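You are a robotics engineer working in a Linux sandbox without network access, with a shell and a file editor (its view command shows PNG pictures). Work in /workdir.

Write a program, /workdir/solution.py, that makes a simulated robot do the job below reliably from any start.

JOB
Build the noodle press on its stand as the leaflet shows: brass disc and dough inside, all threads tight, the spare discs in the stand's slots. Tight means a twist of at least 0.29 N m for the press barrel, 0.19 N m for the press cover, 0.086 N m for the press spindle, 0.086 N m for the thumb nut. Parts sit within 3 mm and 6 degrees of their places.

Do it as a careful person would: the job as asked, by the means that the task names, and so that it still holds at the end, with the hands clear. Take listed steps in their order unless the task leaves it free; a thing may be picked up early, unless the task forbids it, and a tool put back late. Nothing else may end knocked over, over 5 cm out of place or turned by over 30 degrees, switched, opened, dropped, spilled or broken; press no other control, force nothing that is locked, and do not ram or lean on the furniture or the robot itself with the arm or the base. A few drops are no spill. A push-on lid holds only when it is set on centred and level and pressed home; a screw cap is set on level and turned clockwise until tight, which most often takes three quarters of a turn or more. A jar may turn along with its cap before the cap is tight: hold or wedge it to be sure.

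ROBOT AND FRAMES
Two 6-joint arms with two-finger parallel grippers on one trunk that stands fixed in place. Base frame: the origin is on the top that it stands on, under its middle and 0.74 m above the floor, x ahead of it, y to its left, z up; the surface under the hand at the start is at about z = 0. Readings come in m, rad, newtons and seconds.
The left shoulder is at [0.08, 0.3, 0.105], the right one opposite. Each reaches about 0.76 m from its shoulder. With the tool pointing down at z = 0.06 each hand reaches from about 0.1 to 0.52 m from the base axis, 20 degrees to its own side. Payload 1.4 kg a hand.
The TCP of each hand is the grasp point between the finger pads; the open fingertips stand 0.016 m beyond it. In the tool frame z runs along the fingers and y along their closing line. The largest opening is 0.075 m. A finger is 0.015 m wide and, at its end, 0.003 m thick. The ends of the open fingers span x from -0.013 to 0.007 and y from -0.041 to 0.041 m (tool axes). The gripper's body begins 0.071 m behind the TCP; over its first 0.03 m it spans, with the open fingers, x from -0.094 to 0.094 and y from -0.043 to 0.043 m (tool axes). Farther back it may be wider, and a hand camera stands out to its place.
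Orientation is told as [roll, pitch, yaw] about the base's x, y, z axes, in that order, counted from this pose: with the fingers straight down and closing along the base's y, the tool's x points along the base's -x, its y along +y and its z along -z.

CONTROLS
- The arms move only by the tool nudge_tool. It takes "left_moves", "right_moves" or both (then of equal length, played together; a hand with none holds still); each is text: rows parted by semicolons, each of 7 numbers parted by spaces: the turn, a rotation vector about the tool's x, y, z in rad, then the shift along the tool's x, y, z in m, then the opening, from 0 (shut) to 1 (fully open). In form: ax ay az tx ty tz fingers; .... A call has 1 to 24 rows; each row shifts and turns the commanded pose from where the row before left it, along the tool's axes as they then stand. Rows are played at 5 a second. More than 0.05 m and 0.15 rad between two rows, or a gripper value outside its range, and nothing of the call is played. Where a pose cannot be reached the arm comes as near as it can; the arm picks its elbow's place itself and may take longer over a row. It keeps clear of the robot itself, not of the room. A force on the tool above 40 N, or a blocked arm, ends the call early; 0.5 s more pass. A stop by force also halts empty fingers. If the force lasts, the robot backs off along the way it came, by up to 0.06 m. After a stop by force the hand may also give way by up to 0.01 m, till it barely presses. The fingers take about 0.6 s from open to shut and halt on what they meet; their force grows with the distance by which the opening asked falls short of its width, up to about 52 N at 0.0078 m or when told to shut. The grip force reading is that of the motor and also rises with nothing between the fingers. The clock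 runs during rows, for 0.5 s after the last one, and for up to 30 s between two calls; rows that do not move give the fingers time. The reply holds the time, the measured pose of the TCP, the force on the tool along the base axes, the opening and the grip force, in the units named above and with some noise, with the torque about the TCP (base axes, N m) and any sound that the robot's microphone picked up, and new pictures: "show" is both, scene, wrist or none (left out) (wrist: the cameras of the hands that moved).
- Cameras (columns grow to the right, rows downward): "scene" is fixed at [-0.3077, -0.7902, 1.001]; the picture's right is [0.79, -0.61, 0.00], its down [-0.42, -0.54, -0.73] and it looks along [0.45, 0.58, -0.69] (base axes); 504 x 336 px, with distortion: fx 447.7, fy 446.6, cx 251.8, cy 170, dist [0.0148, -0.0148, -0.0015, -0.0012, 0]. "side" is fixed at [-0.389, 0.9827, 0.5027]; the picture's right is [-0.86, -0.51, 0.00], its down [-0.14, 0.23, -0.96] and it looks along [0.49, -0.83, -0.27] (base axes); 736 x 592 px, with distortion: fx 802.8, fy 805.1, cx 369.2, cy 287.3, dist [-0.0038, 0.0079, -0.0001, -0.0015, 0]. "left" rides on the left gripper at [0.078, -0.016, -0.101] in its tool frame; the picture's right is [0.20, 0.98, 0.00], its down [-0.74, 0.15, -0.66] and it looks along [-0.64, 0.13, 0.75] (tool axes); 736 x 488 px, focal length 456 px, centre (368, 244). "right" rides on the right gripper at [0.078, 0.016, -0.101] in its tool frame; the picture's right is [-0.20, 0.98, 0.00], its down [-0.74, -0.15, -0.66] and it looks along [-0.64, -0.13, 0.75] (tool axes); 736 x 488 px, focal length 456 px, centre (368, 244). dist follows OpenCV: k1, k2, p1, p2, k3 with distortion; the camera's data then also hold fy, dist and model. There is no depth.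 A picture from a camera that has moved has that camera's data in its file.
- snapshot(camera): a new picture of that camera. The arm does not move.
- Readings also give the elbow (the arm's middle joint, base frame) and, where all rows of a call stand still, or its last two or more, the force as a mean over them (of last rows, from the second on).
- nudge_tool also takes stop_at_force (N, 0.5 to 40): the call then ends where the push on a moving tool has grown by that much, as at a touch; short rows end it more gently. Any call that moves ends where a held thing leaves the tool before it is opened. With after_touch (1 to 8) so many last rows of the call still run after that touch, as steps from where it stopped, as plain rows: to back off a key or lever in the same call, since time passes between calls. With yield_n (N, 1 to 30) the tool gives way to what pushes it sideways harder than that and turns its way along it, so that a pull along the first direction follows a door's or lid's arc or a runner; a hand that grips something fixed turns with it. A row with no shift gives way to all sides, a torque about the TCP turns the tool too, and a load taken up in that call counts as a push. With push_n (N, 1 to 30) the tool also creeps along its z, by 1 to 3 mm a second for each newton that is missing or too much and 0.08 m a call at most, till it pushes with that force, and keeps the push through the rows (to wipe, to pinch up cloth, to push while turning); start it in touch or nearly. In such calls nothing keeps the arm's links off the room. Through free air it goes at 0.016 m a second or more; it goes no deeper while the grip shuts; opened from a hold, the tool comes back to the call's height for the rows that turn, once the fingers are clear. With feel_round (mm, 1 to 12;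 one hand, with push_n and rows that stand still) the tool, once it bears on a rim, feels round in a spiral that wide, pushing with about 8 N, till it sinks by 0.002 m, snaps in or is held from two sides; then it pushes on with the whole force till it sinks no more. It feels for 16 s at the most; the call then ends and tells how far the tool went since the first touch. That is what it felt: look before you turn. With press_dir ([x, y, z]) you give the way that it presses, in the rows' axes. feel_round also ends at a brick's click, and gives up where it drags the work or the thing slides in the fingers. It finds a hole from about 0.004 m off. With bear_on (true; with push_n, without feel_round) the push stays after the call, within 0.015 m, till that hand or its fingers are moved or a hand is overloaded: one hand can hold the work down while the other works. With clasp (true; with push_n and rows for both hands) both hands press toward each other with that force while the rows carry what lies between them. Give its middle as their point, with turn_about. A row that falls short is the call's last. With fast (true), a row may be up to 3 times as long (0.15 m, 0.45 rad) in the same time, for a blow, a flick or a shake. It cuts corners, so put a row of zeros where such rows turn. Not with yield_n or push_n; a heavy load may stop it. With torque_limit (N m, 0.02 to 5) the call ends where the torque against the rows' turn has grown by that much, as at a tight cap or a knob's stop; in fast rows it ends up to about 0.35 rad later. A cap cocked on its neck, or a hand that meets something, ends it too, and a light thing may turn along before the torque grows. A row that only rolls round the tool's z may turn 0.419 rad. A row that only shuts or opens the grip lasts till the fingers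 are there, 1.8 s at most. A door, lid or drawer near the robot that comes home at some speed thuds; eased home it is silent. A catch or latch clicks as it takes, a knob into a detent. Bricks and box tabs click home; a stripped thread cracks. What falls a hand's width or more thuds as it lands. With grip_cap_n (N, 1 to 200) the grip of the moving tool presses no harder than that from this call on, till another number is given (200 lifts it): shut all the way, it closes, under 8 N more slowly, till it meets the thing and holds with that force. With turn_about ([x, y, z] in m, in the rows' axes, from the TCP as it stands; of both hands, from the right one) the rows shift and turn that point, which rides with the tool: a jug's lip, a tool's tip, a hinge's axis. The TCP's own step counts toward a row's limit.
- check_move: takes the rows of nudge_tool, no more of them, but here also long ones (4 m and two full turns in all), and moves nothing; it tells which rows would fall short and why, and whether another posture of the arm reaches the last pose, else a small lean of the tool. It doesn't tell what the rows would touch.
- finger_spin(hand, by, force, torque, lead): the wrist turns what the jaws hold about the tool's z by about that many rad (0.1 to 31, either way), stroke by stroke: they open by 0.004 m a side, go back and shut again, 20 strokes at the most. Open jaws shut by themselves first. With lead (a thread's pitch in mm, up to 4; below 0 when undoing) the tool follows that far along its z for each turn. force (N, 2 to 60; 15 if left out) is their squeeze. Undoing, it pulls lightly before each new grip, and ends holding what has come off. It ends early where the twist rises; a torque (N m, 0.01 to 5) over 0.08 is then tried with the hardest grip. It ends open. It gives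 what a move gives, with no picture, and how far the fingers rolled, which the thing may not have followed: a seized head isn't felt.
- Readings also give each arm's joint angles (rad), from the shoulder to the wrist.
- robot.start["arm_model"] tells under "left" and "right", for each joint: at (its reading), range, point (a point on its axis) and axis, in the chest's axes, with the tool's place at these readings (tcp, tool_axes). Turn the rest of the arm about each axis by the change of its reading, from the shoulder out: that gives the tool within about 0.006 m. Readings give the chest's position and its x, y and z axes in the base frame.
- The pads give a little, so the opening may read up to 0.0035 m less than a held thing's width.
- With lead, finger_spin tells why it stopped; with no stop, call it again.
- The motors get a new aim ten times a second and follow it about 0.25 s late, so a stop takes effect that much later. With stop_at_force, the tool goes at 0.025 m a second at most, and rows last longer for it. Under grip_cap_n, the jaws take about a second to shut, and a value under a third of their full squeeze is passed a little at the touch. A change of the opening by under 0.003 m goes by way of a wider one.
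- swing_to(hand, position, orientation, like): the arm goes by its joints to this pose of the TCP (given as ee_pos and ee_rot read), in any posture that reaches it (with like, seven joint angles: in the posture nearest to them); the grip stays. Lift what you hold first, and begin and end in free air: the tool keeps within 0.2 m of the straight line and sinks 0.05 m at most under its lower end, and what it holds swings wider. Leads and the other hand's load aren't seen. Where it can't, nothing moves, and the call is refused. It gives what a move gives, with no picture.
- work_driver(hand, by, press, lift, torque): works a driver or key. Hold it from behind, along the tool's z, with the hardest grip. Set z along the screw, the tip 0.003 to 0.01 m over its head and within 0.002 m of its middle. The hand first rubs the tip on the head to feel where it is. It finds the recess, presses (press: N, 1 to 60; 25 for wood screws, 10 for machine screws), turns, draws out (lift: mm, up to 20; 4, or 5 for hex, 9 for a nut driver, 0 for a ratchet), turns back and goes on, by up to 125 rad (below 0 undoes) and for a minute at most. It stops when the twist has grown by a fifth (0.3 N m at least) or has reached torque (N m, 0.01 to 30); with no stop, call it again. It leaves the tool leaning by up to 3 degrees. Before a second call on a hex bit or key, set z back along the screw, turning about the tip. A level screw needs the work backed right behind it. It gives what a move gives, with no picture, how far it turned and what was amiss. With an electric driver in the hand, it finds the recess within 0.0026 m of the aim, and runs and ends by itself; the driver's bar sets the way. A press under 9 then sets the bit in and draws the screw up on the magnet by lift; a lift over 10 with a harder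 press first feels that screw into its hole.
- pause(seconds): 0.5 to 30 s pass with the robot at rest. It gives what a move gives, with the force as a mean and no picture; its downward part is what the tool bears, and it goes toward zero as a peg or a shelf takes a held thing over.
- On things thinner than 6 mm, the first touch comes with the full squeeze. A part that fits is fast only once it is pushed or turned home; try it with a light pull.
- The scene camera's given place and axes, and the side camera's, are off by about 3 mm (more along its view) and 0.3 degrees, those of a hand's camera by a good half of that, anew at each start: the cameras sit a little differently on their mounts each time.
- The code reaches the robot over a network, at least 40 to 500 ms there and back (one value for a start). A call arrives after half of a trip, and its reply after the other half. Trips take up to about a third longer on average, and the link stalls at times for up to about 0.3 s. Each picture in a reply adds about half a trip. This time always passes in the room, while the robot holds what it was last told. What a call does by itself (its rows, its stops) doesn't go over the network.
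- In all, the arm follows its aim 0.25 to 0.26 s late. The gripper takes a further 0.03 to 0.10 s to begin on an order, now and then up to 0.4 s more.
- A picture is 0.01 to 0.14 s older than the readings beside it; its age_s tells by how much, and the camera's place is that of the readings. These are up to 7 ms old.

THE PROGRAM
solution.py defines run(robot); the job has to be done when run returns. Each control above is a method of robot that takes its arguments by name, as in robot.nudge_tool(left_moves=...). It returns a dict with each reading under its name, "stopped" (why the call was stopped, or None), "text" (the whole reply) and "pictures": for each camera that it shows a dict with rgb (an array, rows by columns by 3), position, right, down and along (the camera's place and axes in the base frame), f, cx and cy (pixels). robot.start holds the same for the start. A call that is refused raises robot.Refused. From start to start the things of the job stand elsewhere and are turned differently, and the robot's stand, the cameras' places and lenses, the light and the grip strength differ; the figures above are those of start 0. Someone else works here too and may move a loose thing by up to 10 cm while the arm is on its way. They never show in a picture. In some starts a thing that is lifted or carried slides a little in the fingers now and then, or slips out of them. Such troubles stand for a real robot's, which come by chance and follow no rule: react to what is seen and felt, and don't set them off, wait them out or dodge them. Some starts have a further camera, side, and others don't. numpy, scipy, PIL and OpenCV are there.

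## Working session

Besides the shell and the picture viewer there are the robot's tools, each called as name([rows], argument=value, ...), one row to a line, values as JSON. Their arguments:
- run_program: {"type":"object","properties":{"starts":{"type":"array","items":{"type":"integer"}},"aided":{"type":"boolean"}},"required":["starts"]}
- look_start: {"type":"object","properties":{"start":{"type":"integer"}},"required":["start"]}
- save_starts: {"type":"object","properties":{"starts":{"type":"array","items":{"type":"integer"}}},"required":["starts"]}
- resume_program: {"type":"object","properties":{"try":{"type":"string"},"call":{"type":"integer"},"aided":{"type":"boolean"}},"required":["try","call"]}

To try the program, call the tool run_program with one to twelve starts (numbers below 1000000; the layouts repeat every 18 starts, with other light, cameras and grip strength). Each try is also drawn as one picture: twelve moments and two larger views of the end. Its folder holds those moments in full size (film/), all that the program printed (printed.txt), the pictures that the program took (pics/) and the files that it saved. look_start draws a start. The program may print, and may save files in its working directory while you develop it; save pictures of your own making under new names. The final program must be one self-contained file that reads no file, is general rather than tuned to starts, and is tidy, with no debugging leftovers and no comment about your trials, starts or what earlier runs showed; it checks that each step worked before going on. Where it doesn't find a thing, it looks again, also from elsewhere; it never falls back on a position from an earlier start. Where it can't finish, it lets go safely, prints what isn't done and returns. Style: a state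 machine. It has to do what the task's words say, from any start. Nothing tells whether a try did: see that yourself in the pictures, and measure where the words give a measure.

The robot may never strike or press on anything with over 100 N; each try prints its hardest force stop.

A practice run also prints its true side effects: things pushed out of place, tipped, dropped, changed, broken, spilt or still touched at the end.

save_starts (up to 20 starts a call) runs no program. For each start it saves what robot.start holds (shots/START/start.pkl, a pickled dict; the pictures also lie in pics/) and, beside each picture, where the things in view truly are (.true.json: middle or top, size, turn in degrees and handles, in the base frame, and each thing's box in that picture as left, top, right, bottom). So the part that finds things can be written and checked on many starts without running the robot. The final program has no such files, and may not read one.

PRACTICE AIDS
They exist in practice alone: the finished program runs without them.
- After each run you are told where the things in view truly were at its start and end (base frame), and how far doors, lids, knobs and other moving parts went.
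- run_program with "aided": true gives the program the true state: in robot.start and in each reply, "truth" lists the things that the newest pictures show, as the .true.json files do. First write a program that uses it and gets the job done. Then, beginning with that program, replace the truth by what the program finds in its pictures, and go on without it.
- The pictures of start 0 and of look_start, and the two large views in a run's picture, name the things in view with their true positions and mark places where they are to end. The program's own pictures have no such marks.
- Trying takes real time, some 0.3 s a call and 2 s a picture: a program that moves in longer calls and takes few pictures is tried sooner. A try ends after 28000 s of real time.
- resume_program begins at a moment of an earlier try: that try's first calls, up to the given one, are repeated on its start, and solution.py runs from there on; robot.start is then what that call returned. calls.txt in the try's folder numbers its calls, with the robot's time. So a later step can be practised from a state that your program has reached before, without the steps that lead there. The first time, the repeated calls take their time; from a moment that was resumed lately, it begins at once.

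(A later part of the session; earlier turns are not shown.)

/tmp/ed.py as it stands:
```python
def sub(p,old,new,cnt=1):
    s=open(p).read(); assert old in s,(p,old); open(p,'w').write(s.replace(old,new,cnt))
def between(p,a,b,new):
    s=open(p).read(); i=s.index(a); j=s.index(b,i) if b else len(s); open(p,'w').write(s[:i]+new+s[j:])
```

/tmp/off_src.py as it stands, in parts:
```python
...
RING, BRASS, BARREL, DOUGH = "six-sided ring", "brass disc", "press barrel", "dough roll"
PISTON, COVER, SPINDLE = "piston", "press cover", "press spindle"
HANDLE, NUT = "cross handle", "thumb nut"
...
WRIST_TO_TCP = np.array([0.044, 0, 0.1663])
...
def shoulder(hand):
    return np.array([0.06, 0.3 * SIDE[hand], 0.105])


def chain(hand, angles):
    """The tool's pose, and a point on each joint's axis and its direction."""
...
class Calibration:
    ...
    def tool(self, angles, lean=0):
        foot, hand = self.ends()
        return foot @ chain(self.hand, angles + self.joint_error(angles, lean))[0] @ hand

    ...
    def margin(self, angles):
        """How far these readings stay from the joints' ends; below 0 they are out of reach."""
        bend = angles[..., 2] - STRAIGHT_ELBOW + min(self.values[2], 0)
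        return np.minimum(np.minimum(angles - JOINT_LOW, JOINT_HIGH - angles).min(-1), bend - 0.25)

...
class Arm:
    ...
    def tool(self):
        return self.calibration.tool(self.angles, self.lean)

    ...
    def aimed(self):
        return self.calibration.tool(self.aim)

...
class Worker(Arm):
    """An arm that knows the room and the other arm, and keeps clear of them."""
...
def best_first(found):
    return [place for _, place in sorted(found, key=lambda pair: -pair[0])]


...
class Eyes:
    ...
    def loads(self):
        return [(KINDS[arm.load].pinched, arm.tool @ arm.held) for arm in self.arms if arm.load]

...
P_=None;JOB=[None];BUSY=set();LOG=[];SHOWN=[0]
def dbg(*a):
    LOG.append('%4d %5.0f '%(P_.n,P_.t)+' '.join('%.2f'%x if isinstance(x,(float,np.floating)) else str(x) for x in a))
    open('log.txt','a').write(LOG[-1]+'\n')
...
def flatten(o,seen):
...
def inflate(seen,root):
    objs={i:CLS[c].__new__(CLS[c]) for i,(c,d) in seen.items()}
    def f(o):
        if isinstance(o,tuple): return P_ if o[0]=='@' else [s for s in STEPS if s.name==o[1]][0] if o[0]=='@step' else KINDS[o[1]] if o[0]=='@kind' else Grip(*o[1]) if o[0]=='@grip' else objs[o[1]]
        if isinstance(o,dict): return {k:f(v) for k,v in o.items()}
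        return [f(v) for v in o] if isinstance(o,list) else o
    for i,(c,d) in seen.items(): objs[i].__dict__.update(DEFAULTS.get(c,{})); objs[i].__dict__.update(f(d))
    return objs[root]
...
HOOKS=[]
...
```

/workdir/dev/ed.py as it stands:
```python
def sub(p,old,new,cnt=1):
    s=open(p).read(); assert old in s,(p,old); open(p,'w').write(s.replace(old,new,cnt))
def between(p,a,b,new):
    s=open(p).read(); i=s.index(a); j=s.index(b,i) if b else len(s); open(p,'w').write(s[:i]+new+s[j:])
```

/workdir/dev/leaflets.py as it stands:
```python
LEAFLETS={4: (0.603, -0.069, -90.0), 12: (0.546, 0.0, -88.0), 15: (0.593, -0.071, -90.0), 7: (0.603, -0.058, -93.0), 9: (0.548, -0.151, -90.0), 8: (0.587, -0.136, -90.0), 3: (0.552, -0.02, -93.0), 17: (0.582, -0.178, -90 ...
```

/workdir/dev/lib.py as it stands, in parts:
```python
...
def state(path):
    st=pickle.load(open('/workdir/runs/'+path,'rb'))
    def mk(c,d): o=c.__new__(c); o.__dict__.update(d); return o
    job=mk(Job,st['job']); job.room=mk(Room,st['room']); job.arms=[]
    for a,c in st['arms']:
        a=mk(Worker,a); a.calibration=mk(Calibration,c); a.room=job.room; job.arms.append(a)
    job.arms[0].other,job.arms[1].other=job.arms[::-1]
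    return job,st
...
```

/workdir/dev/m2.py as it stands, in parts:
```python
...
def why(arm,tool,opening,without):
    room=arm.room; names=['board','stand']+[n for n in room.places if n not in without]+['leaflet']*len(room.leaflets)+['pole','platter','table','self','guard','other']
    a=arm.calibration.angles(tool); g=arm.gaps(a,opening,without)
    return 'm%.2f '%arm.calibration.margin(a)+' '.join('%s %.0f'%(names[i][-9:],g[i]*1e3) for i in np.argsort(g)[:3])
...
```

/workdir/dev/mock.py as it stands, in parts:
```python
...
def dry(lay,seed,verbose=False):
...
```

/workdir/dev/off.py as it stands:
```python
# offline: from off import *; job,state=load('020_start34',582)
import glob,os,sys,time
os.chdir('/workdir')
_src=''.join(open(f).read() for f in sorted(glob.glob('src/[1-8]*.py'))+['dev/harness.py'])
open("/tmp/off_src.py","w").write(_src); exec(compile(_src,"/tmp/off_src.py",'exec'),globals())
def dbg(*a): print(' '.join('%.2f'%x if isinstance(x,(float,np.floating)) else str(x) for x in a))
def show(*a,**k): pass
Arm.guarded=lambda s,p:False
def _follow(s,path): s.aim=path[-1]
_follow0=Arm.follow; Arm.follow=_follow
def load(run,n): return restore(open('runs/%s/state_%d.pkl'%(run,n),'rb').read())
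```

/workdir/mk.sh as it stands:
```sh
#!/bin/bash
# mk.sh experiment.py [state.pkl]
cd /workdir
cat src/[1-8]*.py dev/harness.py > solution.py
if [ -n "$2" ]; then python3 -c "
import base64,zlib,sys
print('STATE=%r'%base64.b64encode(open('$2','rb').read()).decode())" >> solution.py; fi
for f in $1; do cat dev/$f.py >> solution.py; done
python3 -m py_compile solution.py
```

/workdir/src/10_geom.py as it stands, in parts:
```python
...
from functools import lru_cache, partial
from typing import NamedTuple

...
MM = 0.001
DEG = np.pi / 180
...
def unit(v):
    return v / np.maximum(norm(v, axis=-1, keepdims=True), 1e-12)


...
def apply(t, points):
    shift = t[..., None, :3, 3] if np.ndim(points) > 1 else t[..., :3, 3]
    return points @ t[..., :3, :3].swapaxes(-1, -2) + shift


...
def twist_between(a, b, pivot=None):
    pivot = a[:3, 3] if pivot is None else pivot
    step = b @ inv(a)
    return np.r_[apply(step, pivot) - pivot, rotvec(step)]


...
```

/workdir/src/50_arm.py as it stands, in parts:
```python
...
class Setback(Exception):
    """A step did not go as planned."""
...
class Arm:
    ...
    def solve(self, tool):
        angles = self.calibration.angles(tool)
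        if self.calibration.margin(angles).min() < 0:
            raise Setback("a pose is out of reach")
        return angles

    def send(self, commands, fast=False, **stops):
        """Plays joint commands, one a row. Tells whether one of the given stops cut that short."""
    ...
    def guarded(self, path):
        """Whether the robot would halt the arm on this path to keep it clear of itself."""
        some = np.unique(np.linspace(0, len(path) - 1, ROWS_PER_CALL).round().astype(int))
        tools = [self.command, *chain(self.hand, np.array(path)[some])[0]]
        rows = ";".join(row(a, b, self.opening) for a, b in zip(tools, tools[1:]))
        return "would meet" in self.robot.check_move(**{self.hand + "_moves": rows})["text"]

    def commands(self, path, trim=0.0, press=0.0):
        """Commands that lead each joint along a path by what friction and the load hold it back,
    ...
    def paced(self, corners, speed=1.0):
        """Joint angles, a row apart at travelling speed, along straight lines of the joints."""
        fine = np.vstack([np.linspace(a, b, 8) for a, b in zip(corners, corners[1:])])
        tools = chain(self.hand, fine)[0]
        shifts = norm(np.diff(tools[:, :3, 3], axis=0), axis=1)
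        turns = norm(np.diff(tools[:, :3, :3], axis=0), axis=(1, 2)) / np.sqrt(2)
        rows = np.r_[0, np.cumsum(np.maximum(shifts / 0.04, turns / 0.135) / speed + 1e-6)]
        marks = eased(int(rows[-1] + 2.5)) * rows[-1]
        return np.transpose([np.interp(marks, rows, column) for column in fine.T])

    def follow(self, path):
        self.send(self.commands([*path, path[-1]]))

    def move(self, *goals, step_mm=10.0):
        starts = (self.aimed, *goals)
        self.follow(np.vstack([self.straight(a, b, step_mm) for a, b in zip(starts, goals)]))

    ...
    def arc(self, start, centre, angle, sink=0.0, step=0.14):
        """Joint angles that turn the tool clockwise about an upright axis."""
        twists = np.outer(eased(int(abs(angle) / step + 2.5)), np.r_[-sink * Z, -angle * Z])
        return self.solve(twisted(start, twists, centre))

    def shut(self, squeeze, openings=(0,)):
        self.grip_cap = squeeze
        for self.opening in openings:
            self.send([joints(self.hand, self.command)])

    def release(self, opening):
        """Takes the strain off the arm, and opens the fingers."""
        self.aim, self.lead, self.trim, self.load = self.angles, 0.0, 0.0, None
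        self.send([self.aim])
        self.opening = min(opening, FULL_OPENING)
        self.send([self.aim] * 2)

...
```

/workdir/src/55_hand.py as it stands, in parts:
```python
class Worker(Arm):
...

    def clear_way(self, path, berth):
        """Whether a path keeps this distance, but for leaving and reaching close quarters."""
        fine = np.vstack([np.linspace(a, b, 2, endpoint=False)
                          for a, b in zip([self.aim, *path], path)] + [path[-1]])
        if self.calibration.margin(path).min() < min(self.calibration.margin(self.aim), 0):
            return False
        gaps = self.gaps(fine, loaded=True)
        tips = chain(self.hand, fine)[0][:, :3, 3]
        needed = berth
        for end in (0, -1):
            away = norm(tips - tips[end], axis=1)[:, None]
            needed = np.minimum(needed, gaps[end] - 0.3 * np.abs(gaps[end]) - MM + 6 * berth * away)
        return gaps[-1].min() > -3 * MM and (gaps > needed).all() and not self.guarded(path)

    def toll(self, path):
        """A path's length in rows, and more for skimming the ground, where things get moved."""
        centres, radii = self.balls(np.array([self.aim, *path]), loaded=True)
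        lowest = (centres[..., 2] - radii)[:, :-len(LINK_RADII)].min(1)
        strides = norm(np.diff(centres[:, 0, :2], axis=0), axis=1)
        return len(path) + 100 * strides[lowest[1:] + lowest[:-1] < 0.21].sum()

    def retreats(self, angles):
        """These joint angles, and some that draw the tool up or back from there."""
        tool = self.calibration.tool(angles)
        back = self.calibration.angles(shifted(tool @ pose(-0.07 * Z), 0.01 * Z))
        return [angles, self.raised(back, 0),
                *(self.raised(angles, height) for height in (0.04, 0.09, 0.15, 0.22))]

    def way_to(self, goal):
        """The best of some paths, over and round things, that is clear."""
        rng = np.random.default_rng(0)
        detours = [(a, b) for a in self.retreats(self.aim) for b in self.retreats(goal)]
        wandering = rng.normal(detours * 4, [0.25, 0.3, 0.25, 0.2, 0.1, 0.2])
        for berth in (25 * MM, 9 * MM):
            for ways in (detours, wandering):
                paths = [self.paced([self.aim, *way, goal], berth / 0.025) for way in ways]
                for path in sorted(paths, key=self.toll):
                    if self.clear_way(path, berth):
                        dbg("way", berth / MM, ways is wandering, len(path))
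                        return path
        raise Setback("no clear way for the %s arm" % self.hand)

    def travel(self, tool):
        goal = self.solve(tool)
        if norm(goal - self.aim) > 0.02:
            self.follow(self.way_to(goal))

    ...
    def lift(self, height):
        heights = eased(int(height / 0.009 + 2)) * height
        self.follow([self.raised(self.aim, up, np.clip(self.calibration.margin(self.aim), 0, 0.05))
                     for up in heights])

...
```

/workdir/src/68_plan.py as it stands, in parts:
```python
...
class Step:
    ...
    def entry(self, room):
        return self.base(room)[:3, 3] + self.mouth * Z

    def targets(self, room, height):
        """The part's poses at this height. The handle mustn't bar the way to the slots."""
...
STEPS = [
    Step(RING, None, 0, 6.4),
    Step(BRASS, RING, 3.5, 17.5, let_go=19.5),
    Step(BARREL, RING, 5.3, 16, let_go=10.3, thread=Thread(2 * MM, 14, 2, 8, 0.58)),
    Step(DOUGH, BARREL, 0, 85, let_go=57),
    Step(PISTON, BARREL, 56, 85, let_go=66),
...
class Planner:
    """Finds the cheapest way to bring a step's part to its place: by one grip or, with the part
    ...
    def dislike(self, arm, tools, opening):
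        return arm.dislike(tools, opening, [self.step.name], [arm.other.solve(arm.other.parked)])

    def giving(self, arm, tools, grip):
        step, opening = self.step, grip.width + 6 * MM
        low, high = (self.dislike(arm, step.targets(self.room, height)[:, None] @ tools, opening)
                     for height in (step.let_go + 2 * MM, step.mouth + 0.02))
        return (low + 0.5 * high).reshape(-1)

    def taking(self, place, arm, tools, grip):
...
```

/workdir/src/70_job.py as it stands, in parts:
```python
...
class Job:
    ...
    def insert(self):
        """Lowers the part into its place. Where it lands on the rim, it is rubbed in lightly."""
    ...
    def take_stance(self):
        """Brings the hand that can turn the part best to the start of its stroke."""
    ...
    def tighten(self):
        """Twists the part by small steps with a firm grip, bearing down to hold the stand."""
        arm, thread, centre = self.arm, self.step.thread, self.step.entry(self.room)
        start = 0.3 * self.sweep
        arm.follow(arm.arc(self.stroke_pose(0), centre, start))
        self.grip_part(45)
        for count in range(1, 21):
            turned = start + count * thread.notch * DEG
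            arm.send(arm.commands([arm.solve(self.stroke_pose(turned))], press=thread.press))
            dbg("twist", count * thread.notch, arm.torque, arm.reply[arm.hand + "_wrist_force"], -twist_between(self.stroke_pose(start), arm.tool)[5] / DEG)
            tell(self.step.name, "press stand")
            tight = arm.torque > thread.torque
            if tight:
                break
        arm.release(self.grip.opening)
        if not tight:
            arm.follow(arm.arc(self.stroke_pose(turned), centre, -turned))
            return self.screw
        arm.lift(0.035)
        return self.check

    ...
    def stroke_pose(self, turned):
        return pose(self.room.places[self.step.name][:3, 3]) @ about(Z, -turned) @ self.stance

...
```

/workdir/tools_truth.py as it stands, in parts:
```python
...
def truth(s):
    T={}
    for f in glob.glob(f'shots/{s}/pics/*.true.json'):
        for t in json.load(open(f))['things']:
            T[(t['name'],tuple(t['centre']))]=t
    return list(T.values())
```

```bash
cd /workdir/dev; export OMP_NUM_THREADS=1 OPENBLAS_NUM_THREADS=1; cat > q3.py <<'E'
from m2 import *
import mock
t0=Worker.travel_to_best
def tb(s,tools,costs):
    r=t0(s,tools,costs)
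    if not r:
        print('fail',np.isfinite(costs).sum(),np.sort(costs)[:4]); print(s.aim,s.other.aim,s.other.tool[:3,3],s.other.tool[:3,2])
        for t in tools[::5]: print(t[:3,3],why(s,t,0.075,[]))
        sys.exit()
    return r
Worker.travel_to_best=tb
dry(8,1)
E
python3 q3.py; sed -n 100,108p ../runs/023_start28/calls.txt | cut -c1-200; awk '$1>=95 && $1<=215' ../runs/023_start28/log.txt | cut -c1-140 | head -30
```

```text
fail 0 [inf inf inf inf]
[-0.07 -0.28  0.15 -0.34 -0.02 -0.03] [ 0.98  0.39  0.06 -0.37 -0.77  1.34] [ 0.37 -0.12  0.14] [ 0.5  -0.5  -0.71]
[ 0.39 -0.04  0.14] m-0.30 other -42 ided ring 82 stand 86
[ 0.37 -0.01  0.16] m-0.06 other -34 stand 114 ided ring 114
[0.34 0.01 0.18] m-0.01 other -40 guard 119 self 119
[0.3  0.04 0.22] m-0.03 other -55 self 92 guard 97
[0.39 0.   0.14] m0.14 other -25 leaflet 100 stand 100
[0.37 0.04 0.16] m0.23 other -52 board 130 leaflet 131
[0.33 0.07 0.18] m0.26 other -42 guard 129 self 144
[ 0.33 -0.02  0.1 ] m0.87 other -53 stand 58 board 76
[0.4  0.05 0.13] m0.28 other -28 leaflet 90 board 101
[0.36 0.1  0.15] m0.37 other -22 ough roll 113 board 118
[ 0.35 -0.01  0.08] m1.00 other -49 ough roll 52 stand 54
[0.32 0.01 0.09] m1.01 other -64 ough roll 52 board 63
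[0.41 0.11 0.11] m0.30 other 17 leaflet 68 platter 69
100 169.7 s nudge_tool
101 170.1 s snapshot
102 172.7 s nudge_tool
103 173.4 s check_move
104 173.8 s check_move
105 174.2 s check_move
106 174.7 s check_move
107 175.3 s check_move
108 175.7 s check_move
  95   158 width 55.60 29.80
  96   160   !! MOVED six-sided ring [0.177, -0.237, 0.008] [0.179, -0.237, 0.036] -73.00 1
  97   160 cal right 0.43 103 [-0.09 -0.07  0.07 -0.01  0.05  0.05]
  97   160 in hand 0.41 220 [-0.43 -0.68 -0.57 -1.72  2.05 -0.87] width 55.60
  97   160 == carry six-sided ring real 226
  98   160 way 25.00 False 29
 100   170 == aim six-sided ring real 232
 101   170 cal right 0.59 243 [ 1.1  -0.4   0.98  0.09 -0.32  0.14]
 101   170 in hand 0.50 219 [ 0.07  0.07 -0.23 -0.06 -0.56  1.17] width 55.60
 205   173 way 9.00 True 33
 208   244 cal left 0.43 679 [-1.38  0.89  0.3   0.12  0.37 -0.25]
 208   244   aligned 0.52 267 [ 0.86 -0.71 -1.11 -0.08 -0.17  0.05]
 208   244 stand 0.40 419 [-1.5   1.18  0.   -0.   -0.    0.34] was [40. 25.]
 208   244   TRUTH s stand [ 380 -170   12   49] yaw -90 tilt 0
 209   244 cal right 0.56 218 [-2.42  0.51 -1.71  0.02 -0.87  0.44]
 209   244 in hand 0.53 220 [-0.2   0.02  0.3   0.33 -0.05  0.26] width 55.60
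 209   244   aligned 0.41 420 [ 1.25 -0.32  0.61 -0.19 -0.29 -0.13]
 209   244   sight 0.17 265 [-1.1   0.51 -2.37 -0.66  0.17  0.61]
 209   244   aligned 0.63 158 [ 1.84 -0.61  1.92  0.07 -0.07 -0.52]
 209   244   sight 0.53 220 [-1.83  0.59 -1.87 -0.07  0.02  0.38]
 209   244 sighted [-1.79  0.69 -1.99 -0.33  0.11  0.45] +- [0.3  0.27 0.27 0.48 0.46 0.47]
 209   244 == insert six-sided ring real 339
 211   249   creep 0.25 [-0.14  0.65 -1.54  0.11 -0.03  0.08] [-2.89 -4.4  -0.4  -0.48 -1.28  0.65]
 212   250   creep 0.50 [-0.44  0.08 -0.48  0.03  0.11 -0.01] [-3.51 -4.68 -2.74  3.14 -1.71  0.52]
 213   251   creep 0.75 [-0.03 -0.83 -0.34  0.14  0.01 -0.05] [-3.66 -4.79 -3.21  3.21 -2.66  0.6 ]
 214   252   creep 1.00 [-0.04 -1.17  1.29  0.    0.23 -0.12] [-2.57 -2.97 -5.99  5.42 -3.39 -0.24]
 214   252   TRUTH ed ring [ 381 -126   47   66] yaw 91 tilt 2
```

```bash
cd /workdir; cat > /tmp/e2.py <<'E'
import sys; sys.path.insert(0,'/workdir/dev')
from ed import *
J='/workdir/src/70_job.py'; E='/workdir/src/65_eyes.py'; P='/workdir/src/68_plan.py'; A='/workdir/src/50_arm.py'; H='/workdir/src/55_hand.py'; G='/workdir/src/10_geom.py'
sub(G,"from typing","from itertools import islice\nfrom typing")
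between(H,"        gaps = self.gaps(fine, loaded=True)","    def toll",'''        tools = chain(self.hand, fine)[0]
        if norm((apply(tools, -WRIST_TO_TCP) - shoulder(self.hand))[:, :2], axis=1).min() < 0.05:
            return False
        gaps, needed = self.gaps(fine, loaded=True), berth
        for end in (0, -1):
            away = norm((tools - tools[end])[:, :3, 3], axis=1)[:, None]
            needed = np.minimum(needed, gaps[end] - 0.3 * np.abs(gaps[end]) - MM + 6 * berth * away)
        return gaps[-1].min() > -3 * MM and (gaps > needed).all()

''')
between(H,"    def way_to(self","    def travel(self",'''    def clear_ways(self, goal):
        """Paths over and round things, the best first."""
        rng = np.random.default_rng(0)
        detours = [(a, b) for a in self.retreats(self.aim) for b in self.retreats(goal)]
        wandering = rng.normal(detours * 4, [0.25, 0.3, 0.25, 0.2, 0.1, 0.2])
        for berth in (25 * MM, 9 * MM):
            for ways in (detours, wandering):
                paths = [self.paced([self.aim, *way, goal], berth / 0.025) for way in ways]
                for path in sorted(paths, key=self.toll):
                    if self.clear_way(path, berth):
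                        dbg("way", berth / MM, ways is wandering, len(path))
                        yield path

    def way_to(self, goal):
        for path in islice(self.clear_ways(goal), 12):
            if not self.guarded(path):
                return path
        raise Setback("no clear way for the %s arm" % self.hand)

''')
sub(A,'''        return "would meet" in self.robot.check_move(**{self.hand + "_moves": rows})["text"]
''','''        answer = self.robot.check_move(**{self.hand + "_moves": rows})["text"]
        dbg("  guard", answer[:300]) if "would meet" in answer else None
        return "would meet" in answer
''')
sub(P,'''        low, high = (self.dislike(arm, step.targets(self.room, height)[:, None] @ tools, opening)
                     for height in (step.let_go + 2 * MM, step.mouth + 0.02))
        return (low + 0.5 * high).reshape(-1)
''','''        low, high = (step.targets(self.room, height)[:, None] @ tools
                     for height in (step.let_go + 2 * MM, step.mouth + 0.02))
        sight_line = unit((step.entry(self.room) - shoulder(arm.other.hand)) * [1, 1, 0])
        return (self.dislike(arm, low, opening) + 0.5 * self.dislike(arm, high, opening)
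                + 5 * np.maximum(low[..., :3, 2] @ sight_line - 0.3, 0)).reshape(-1)
''')
E
python3 /tmp/e2.py; cat > dev/y3.py <<'E'
# after the job: undo test (even) or strip test (odd) on the nut
def end_hook(job,state):
    if state.__name__=='choose_step' and job.step and job.step.name==NUT and not hasattr(P_,'_done') or False: pass
    if state.__name__!='finish' or len(job.room.mounted)<12: return
    try:
        job.step=step=[s for s in STEPS if s.name==NUT][0]; job.planner=Planner(job.room,job.arms,step); job.grip=step.kind.grips[0]
        job.gauge=lambda:0; job.take_stance(); del job.gauge; arm=job.arm
        arm.move(job.stroke_pose(0)); start=0.4*job.sweep
        arm.follow(arm.arc(job.stroke_pose(0),step.entry(job.room),start)); arm.shut(45)
        way=1 if P_.n%2 else -1
        for c in range(1,31):
            arm.send(arm.commands([arm.solve(job.stroke_pose(start+way*c*DEG))],press=6))
            dbg('TEST',way*c,arm.torque,arm.reply[arm.hand+'_wrist_force'],-twist_between(job.stroke_pose(start),arm.tool)[5]/DEG,[P_.truth[n]['yaw'] for n in(NUT,SPINDLE,COVER,BARREL,RING,'press stand')])
        arm.release(job.grip.opening); arm.lift(0.035)
    except Exception: dbg(traceback.format_exc())
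HOOKS.append(end_hook)
E
sed -i '3d' dev/y3.py
sed -i 's/tell(self.step.name, "press stand")/tell(self.step.name, "press stand", RING, SPINDLE, COVER)/' src/70_job.py
export OMP_NUM_THREADS=1 OPENBLAS_NUM_THREADS=1; cd dev; (timeout 500 python3 mock.py "[8,5,12]" 1 > /tmp/m1 2>&1 &  timeout 500 python3 mock.py "[9,14,15]" 2 > /tmp/m2 2>&1; wait); cat /tmp/m1 /tmp/m2 | cut -c1-700
```

```text
8 12 |rin l16/1 w25~ w9 |dis r9/1 w25~ |bar r45/1 W1 Sr8,160/2 |rol r45/0 |pis r22/1 |cov r14/1 Sr22,140/2 |spi r29/0 Sr59,119/2 |han sq3 r29/1 |nut r37/1 Sr59,119/3 |dis r24/2 w25~ |dis r19/0 w25~ w9 |dis r19/0 w25~ 1122s cpu35
5 12 |rin r45/2 |dis l15/1 |bar l30/1 w25~ Sl37,140/2 w25~ |rol l29/0 |pis l29/1 |cov r22/2 Sr45,130/2 |spi r37/0 Sl59,119/2 w25~ |han sq3 r37/2 |nut l37/1 Sl59,119/3 |dis r19/1 w9 |dis r19/1 w25~ w9~ w9~ |dis r24/0 w9~ w25~ 1142s cpu47
12 12 |rin r15/1 |dis l15/1 |bar l30/1 w25~ Sl22,130/2 |rol l22/0 |pis l22/1 |cov r15/1 Sl30,130/2 |spi r37/0 Sr59,119/2 w9 |han sq3 r8/7 l37/3 |nut l37/3 Sr59,119/3 |dis l14/1 w9~ w25~ w25~ |dis r19/1 w25~ w25~ w9 |dis r14/1 !!no clear way for the right arm r14/1 !!no clear way for the right arm r14/1 !!no clear way for the right arm r14/1 w9~ !!no clear way for the right arm w25~ w25~ 1216s cpu82
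9 12 |rin r37/1 |dis r15/1 |bar l22/0 Sr22,140/2 |rol r22/0 |pis l29/1 |cov r21/1 Sr29,140/2 |spi r37/0 Sl59,110/3 w25~ |han sq3 r0/6 l45/2 |nut r29/9 l30/2 W1 Sr59,110/3 |dis r9/3 w25~ |dis r14/1 w25~ w9~ |dis r14/0 w25~ w25~ 1216s cpu46
14 12 |rin r22/1 |dis l15/1 |bar l26/1 W1 Sr37,140/2 |rol r30/0 |pis l21/1 |cov r22/2 Sr29,119/2 |spi r37/0 Sr59,119/2 w25~ |han sq3 r8/7 l45/3 w25~ |nut r45/2 Sr59,119/3 |dis r19/1 w25~ w25~ |dis r19/1 w25~ w9 w25~ |dis r19/0 w25~ w9 w25~ w25~ 1162s cpu41
15 12 |rin r22/2 |dis r15/1 |bar r15/0 Sr8,160/2 |rol r22/2 |pis r37/1 |cov r19/4 Sr29,140/2 |spi r29/0 Sr59,119/3 |han sq3 r37/2 |nut r37/1 Sr51,110/3 |dis r24/1 w25~ |dis r19/0 w25~ w9 |dis r24/0 w25~ 1110s cpu28
```

```bash
cd /workdir/dev; export OMP_NUM_THREADS=1 OPENBLAS_NUM_THREADS=1; cat > q4.py <<'E'
# collects hard path problems from mock runs
from m2 import *
import mock,copy as cp
w0=Worker.way_to; CASES=[]
def way(s,goal):
    L=[]; d=off.dbg; off.dbg=lambda *a:(L.append(a),d(*a))
    seen={}; J=s.robot.job; pl=J.planner; J.planner=None; w=J.__dict__.pop('watch'); E=J.eyes; J.eyes=None; off.P_=s.robot; flatten(J,seen); off.P_=None; J.planner=pl; J.watch=w; J.eyes=E
    blob=pickle.dumps((seen,id(J),s.hand,goal))
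    try:
        p=w0(s,goal)
        if L[-1][1]<20 or L[-1][2]: CASES.append(blob)
        return p
    except Setback: CASES.append(blob); raise
    finally: off.dbg=d
Worker.way_to=way
for lay in eval(sys.argv[1]): dry(lay,int(sys.argv[2]))
pickle.dump(CASES,open('/tmp/cases%s.pkl'%sys.argv[2],'wb'))
E
(timeout 550 python3 q4.py "[12,5,6,2,3]" 1 > /tmp/m1 2>&1 &  timeout 550 python3 q4.py "[0,4,7,10,11,13,16]" 3 > /tmp/m2 2>&1; wait); cat /tmp/m1 /tmp/m2 | cut -c1-500
```

```text
12 12 |rin r15/1 |dis l15/1 |bar l30/1 w25~ Sl22,130/2 |rol l22/0 |pis l22/1 |cov r15/1 Sl30,130/2 |spi r37/0 Sr59,119/2 w9 |han sq3 r8/7 l37/3 |nut l37/3 Sr59,119/3 |dis l14/1 w9~ w25~ w25~ |dis r19/1 w25~ w25~ w9 |dis r14/1 !!no clear way for the right arm r14/1 !!no clear way for the right arm r14/1 !!no clear way for the right arm r14/1 w9~ !!no clear way for the right arm w25~ w25~ 1216s cpu81
5 12 |rin r45/2 |dis l15/1 |bar l30/1 w25~ Sl37,140/2 w25~ |rol l29/0 |pis l29/1 |cov r22/2 Sr45,130/2 |spi r37/0 Sl59,119/2 w25~ |han sq3 r37/2 |nut l37/1 Sl59,119/3 |dis r19/1 w9 |dis r19/1 w25~ w9~ w9~ |dis r24/0 w9~ w25~ 1142s cpu45
6 12 |rin l8/1 |dis l15/1 |bar l36/4 w25~ Sl22,130/2 w25~ |rol r37/0 |pis l10/1 |cov r29/1 Sl37,130/2 |spi r45/0 Sl52,110/3 w25~ |han sq3 r45/2 |nut l37/1 Sl52,110/3 |dis l14/1 w25~ w25~ |dis l19/1 w25~ w9~ |dis r24/1 w9~ w9 w9~ w9~ 1163s cpu49
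2 12 |rin l11/2 |dis l15/1 |bar l22/0 Sr29,140/2 |rol r30/3 w25~ |pis l29/1 |cov l29/1 w9~ Sr29,119/2 |spi r37/0 Sr59,119/2 |han sq3 r8/6 l37/2 |nut r37/1 Sr59,119/3 |dis r24/2 w25~ |dis r19/1 w25~ w9~ |dis r24/0 w9 w25~ 1154s cpu43
3 12 |rin r7/1 |dis l4/2 |bar l22/0 Sl30,130/2 |rol r30/0 |pis l22/1 |cov r22/2 Sl37,130/2 |spi r37/0 Sr59,119/2 |han sq3 r8/6 l37/2 |nut l45/3 Sr59,119/3 |dis r9/2 |dis r14/1 w9 |dis r14/1 w25~ w25~ 1167s cpu33
0 12 |rin l15/1 |dis r15/1 |bar l22/0 Sr15,140/2 |rol r22/0 |pis l29/1 |cov l41/4 w25~ Sr29,140/2 |spi r37/0 Sl59,110/3 w25~ |han sq3 r0/7 r45/3 |nut r8/5 w25~ r37/1 Sr59,110/3 |dis r19/1 w9~ |dis r19/1 w9~ w25~ w9 w25~ |dis r19/0 w25~ w25~ 1226s cpu58
4 12 |rin l22/1 |dis l15/1 |bar l22/0 Sr37,140/2 |rol r37/0 |pis l29/1 |cov r7/2 Sr29,119/2 |spi r37/0 Sr59,119/2 w25~ |han sq3 r8/6 r37/2 |nut r37/2 Sl51,110/3 |dis r24/1 w25~ |dis r19/1 w25~ w9~ |dis r19/0 w25~ w9 1161s cpu37
7 12 |rin l10/1 w25~ |dis l15/1 |bar r51/1 w25~ Sr37,140/2 |rol l29/0 |pis l29/1 |cov r12/1 Sr29,119/2 |spi r37/0 Sr59,119/2 w25~ |han sq3 r8/6 l37/2 |nut r36/1 Sr59,119/3 |dis r14/2 w25~ |dis r19/1 w25~ w25~ w25~ |dis r19/0 w25~ w25~ 1144s cpu34
10 12 |rin r0/2 |dis r15/1 |bar r15/0 Sr22,140/2 |rol r22/0 |pis r30/1 |cov r22/1 Sr29,140/2 |spi r29/0 Sr59,119/3 |han sq3 r8/6 l45/2 |nut r37/1 Sr51,110/3 |dis r14/1 |dis r19/0 w9 w25~ |dis r24/0 w25~ 1145s cpu32
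11 12 |rin r15/1 |dis l15/1 |bar l22/0 Sr37,140/2 |rol r30/0 |pis r37/1 w25~ |cov r22/1 Sr29,119/2 |spi r37/0 Sr59,119/2 |han sq3 r8/6 r37/2 |nut l37/1 Sr59,119/3 |dis r24/1 w25~ |dis r19/1 w25~ w9~ |dis r19/0 w25~ w9~ 1149s cpu41
13 12 |rin l22/1 w25~ |dis r15/1 |bar r15/0 Sr22,130/2 |rol r22/0 |pis r29/1 |cov r21/2 Sr29,130/2 w9 |spi r29/0 Sr51,110/2 |han sq3 r8/6 l45/2 |nut r37/2 Sr51,110/3 |dis r14/1 w9~ |dis r19/1 w9~ w9 w25~ |dis r24/0 w25~ 1204s cpu49
16 12 |rin r8/1 |dis r15/1 |bar l29/0 w9~ Sr22,130/2 |rol r29/0 |pis r22/1 |cov r22/1 Sr37,130/2 w9 |spi r37/0 Sr51,110/3 w25~ |han sq3 r29/2 |nut r37/1 Sr51,110/3 |dis r24/1 w25~ |dis r19/0 w25~ w25~ |dis r24/0 w25~ 1136s cpu32
```

```bash
cd /workdir/dev; export OMP_NUM_THREADS=1 OPENBLAS_NUM_THREADS=1; cat > q5.py <<'E'
from m2 import *
def cases():
    for f in ('/tmp/cases1.pkl','/tmp/cases3.pkl'):
        for b in pickle.load(open(f,'rb')):
            seen,root,h,goal=pickle.loads(b); J=inflate(seen,root); yield J,[a for a in J.arms if a.hand==h][0],goal
if __name__=='__main__':
  C=list(cases()); print(len(C))
  for i,(J,a,goal) in enumerate(C):
    if i%5: continue
    room=a.room; names=['board','stand']+[n for n in room.places]+['leaflet']*len(room.leaflets)+['pole','platter','table','self','guard','other']
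    def w(q):
        g=a.gaps(q,loaded=True); return '%s%.0f'%(names[g.argmin()][-6:],g.min()*1e3)
    print(J.step.name[:5],a.hand[0],(a.aimed[:3,3]*1e3).astype(int),(a.calibration.tool(goal)[:3,3]*1e3).astype(int),' '.join(w(q) for q in a.retreats(a.aim)),'|',' '.join(w(q) for q in a.retreats(goal)))
E
python3 q5.py | cut -c1-190
```

```text
93
press r [125 -64 144] [268 -99 113] other27 pole19 other29 other33 other62 other83 | other25 other46 other22 other8 other30 other48
coppe l [322 -41 112] [310 300 199] handle10 mb nut26 mb nut10 mb nut26 mb nut51 mb nut98 | self78 guard73 guard75 self82 guard93 guard107
black r [326 -72 113] [186   0 104] l disc16 mb nut47 mb nut38 mb nut50 mb nut64 mb nut110 | handle12 pole2 handle7 pole22 pole60 pole114
press r [168 -47 144] [308 -94 113] other17 pole38 other20 other34 other59 other81 | other21 other43 other19 other4 other25 other44
coppe r [243  29  84] [374 -72 112] handle12 handle35 handle3 handle34 handle41 handle72 | stand20 handle50 handle36 handle62 handle74 mb nut95
press l [382  83 150] [376  73 158] barrel9 eaflet53 barrel39 barrel75 other111 other112 | barrel13 other-32 other-2 other-6 other-15 other-1
coppe l [243  79  84] [372 -22 111] handle15 handle34 handle1 handle30 handle38 handle74 | stand20 handle29 handle23 handle42 handle76 mb nut117
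dough r [377 -29 153] [120  40  72] barrel13 barrel84 barrel50 barrel99 guard124 guard140 | pole5 pole1 pole5 pole2 pole8 pole73
black r [242 -49  84] [ 374 -152  112] board19 pole35 handle15 handle37 handle47 handle71 | stand20 r disc70 r disc39 r disc81 handle99 mb nut122
press r [ 148 -118  170] [ 280 -174  177] other20 other80 other19 other37 other37 other69 | other13 other56 other16 other27 other53 other67
coppe r [ 315 -141  107] [181 -70 102] mb nut12 handle34 handle21 handle33 mb nut44 mb nut91 | handle17 pole10 handle17 pole27 pole60 pole111
press l [167  44 234] [326 113 177] other20 other69 other32 other34 other64 other70 | other17 other70 other26 other33 other21 other35
black r [243 -50  84] [ 374 -152  112] handle18 handle34 handle3 handle31 handle45 handle73 | stand20 handle59 r disc39 handle72 handle90 handle122
coppe l [163   4 124] [310 300 199] pole11 pole11 pole11 pole11 pole30 other66 | self78 guard74 guard75 guard83 guard93 guard107
coppe r [ 243 -119   84] [ 367 -222  109] board19 handle34 handle7 handle33 handle48 handle72 | stand21 l disc67 handle38 handle55 handle55 handle98
coppe r [376 -92 113] [231 -20 102] handle5 handle17 handle8 handle27 mb nut44 mb nut97 | handle17 pole31 handle17 handle54 handle70 pole112
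press l [207  -2 171] [336  66 164] other17 pole24 other22 other20 other43 other56 | other24 other75 other35 other22 other42 other44
black l [216 -80 115] [310 300 199] other13 pole-3 other12 other23 other23 other44 | self78 guard73 guard75 self82 guard93 guard107
coppe r [ 374 -142  113] [231 -70 102] handle6 handle17 handle9 handle28 mb nut44 mb nut96 | handle20 pole45 handle20 handle49 handle70 handle118
```

```bash
cd /workdir; cat > /tmp/e3.py <<'E'
import sys; sys.path.insert(0,'/workdir/dev')
from ed import *
H='/workdir/src/55_hand.py'
between(H,"    def clear_way(self","    def toll",'''    def berth(self, path):
        """The distance that a path keeps from things, but for leaving and reaching close quarters."""
        fine = np.vstack([np.linspace(a, b, 2, endpoint=False)
                          for a, b in zip([self.aim, *path], path)] + [path[-1]])
        tools = chain(self.hand, fine)[0]
        wrists = apply(tools, -WRIST_TO_TCP) - shoulder(self.hand)
        if (self.calibration.margin(path).min() < min(self.calibration.margin(self.aim), 0)
                or norm(wrists[:, :2], axis=1).min() < 0.05):
            return -np.inf
        kept = gaps = self.gaps(fine, loaded=True)
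        for end in (0, -1):
            away = norm((tools - tools[end])[:, :3, 3], axis=1)[:, None] + 1e-4
            kept = np.maximum(kept, (gaps - gaps[end] + 0.3 * np.abs(gaps[end]) + MM) / (6 * away))
        return kept.min()

''')
between(H,"    def clear_ways(self","    def way_to(self",'''    def clear_ways(self, goal):
        """Paths over and round things, the best first. Where all are tight it varies the roomiest,
        and by and by makes do with less room at less speed."""
        rng, tight = np.random.default_rng(0), []
        ways = [(a, (a + b) / 2, b) for a in self.retreats(self.aim) for b in self.retreats(goal)]
        for wanted in np.geomspace(25, 6, 12) * MM:
            paths = [(self.paced([self.aim, *way, goal]), way) for way in ways]
            for path, way in sorted(paths, key=lambda pair: self.toll(pair[0])):
                berth = self.berth(path)
                if berth > wanted:
                    dbg("way", berth / MM, wanted < 0.025, len(path))
                    yield self.paced([self.aim, *way, goal], min(berth / 0.025, 1))
                else:
                    tight.append((berth, way))
            best, tight = best_first(tight)[:6], []
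            ways = best + list(rng.normal(best * 5, 8 * wanted))

''')
sub(H,'''        for path in islice(self.clear_ways(goal), 12):
            if not self.guarded(path):
                return path
''','''        if self.gaps(goal, loaded=True).min() > -3 * MM:
            for path in islice(self.clear_ways(goal), 12):
                if not self.guarded(path):
                    return path
''')
E
python3 /tmp/e3.py; cd dev; export OMP_NUM_THREADS=1 OPENBLAS_NUM_THREADS=1; cat > q6.py <<'E'
from q5 import *
o=[]
for i,(J,a,goal) in enumerate(cases()):
    if i%2!=int(sys.argv[1]): continue
    L=[]; off.dbg=lambda *x:L.append(x); t=time.time()
    try: p=a.way_to(goal); o.append('%.0f/%d/%.0fs'%(L[-1][1],L[-1][3],time.time()-t))
    except Setback: o.append('FAIL%d'%i)
print(' '.join(o))
E
(python3 q6.py 0 > /tmp/m1 2>&1 & python3 q6.py 1 > /tmp/m2 2>&1; wait); cat /tmp/m1 /tmp/m2
```

```text
24/20/2s 31/20/1s 37/20/1s 25/26/1s 34/19/2s 19/22/3s 15/20/3s 23/16/1s 24/34/1s 16/20/3s 17/25/2s 18/20/2s 49/26/1s 22/19/1s 20/26/1s 27/14/1s 21/10/1s 33/18/1s 20/21/2s 56/13/1s 32/14/1s 19/11/2s 25/18/1s 24/17/1s 25/34/3s 17/24/2s 17/11/2s 23/18/1s 25/15/1s 26/20/1s 28/18/2s 31/23/2s 19/11/2s 23/10/1s 29/17/1s 40/20/1s 24/11/1s 23/21/1s 24/20/1s 31/29/3s 24/15/1s 19/37/2s 20/15/1s 28/22/1s 30/16/1s 19/25/2s 29/17/1s
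39/22/2s 24/27/1s 28/25/1s 16/31/4s 34/19/2s 18/30/3s 38/22/3s 20/20/2s 43/14/1s 32/25/1s 15/29/3s 24/13/1s 35/20/2s 39/22/1s 29/27/1s 12/19/4s 20/20/5s 26/19/1s 17/10/3s 15/22/3s 25/15/1s 23/11/1s 24/18/1s 46/16/1s 20/31/2s 26/18/4s 24/14/1s 36/19/2s 36/24/1s 23/14/1s 34/13/1s 19/24/1s 23/13/1s 24/9/1s 24/15/1s 17/10/2s 24/10/1s 30/24/1s 23/14/1s 24/12/1s 18/31/3s 18/16/2s 26/16/1s 25/16/1s 31/16/1s 22/33/2s
```

```bash
cd /workdir; ./mk.sh "y1 y3"
```

```text
(no output)
```

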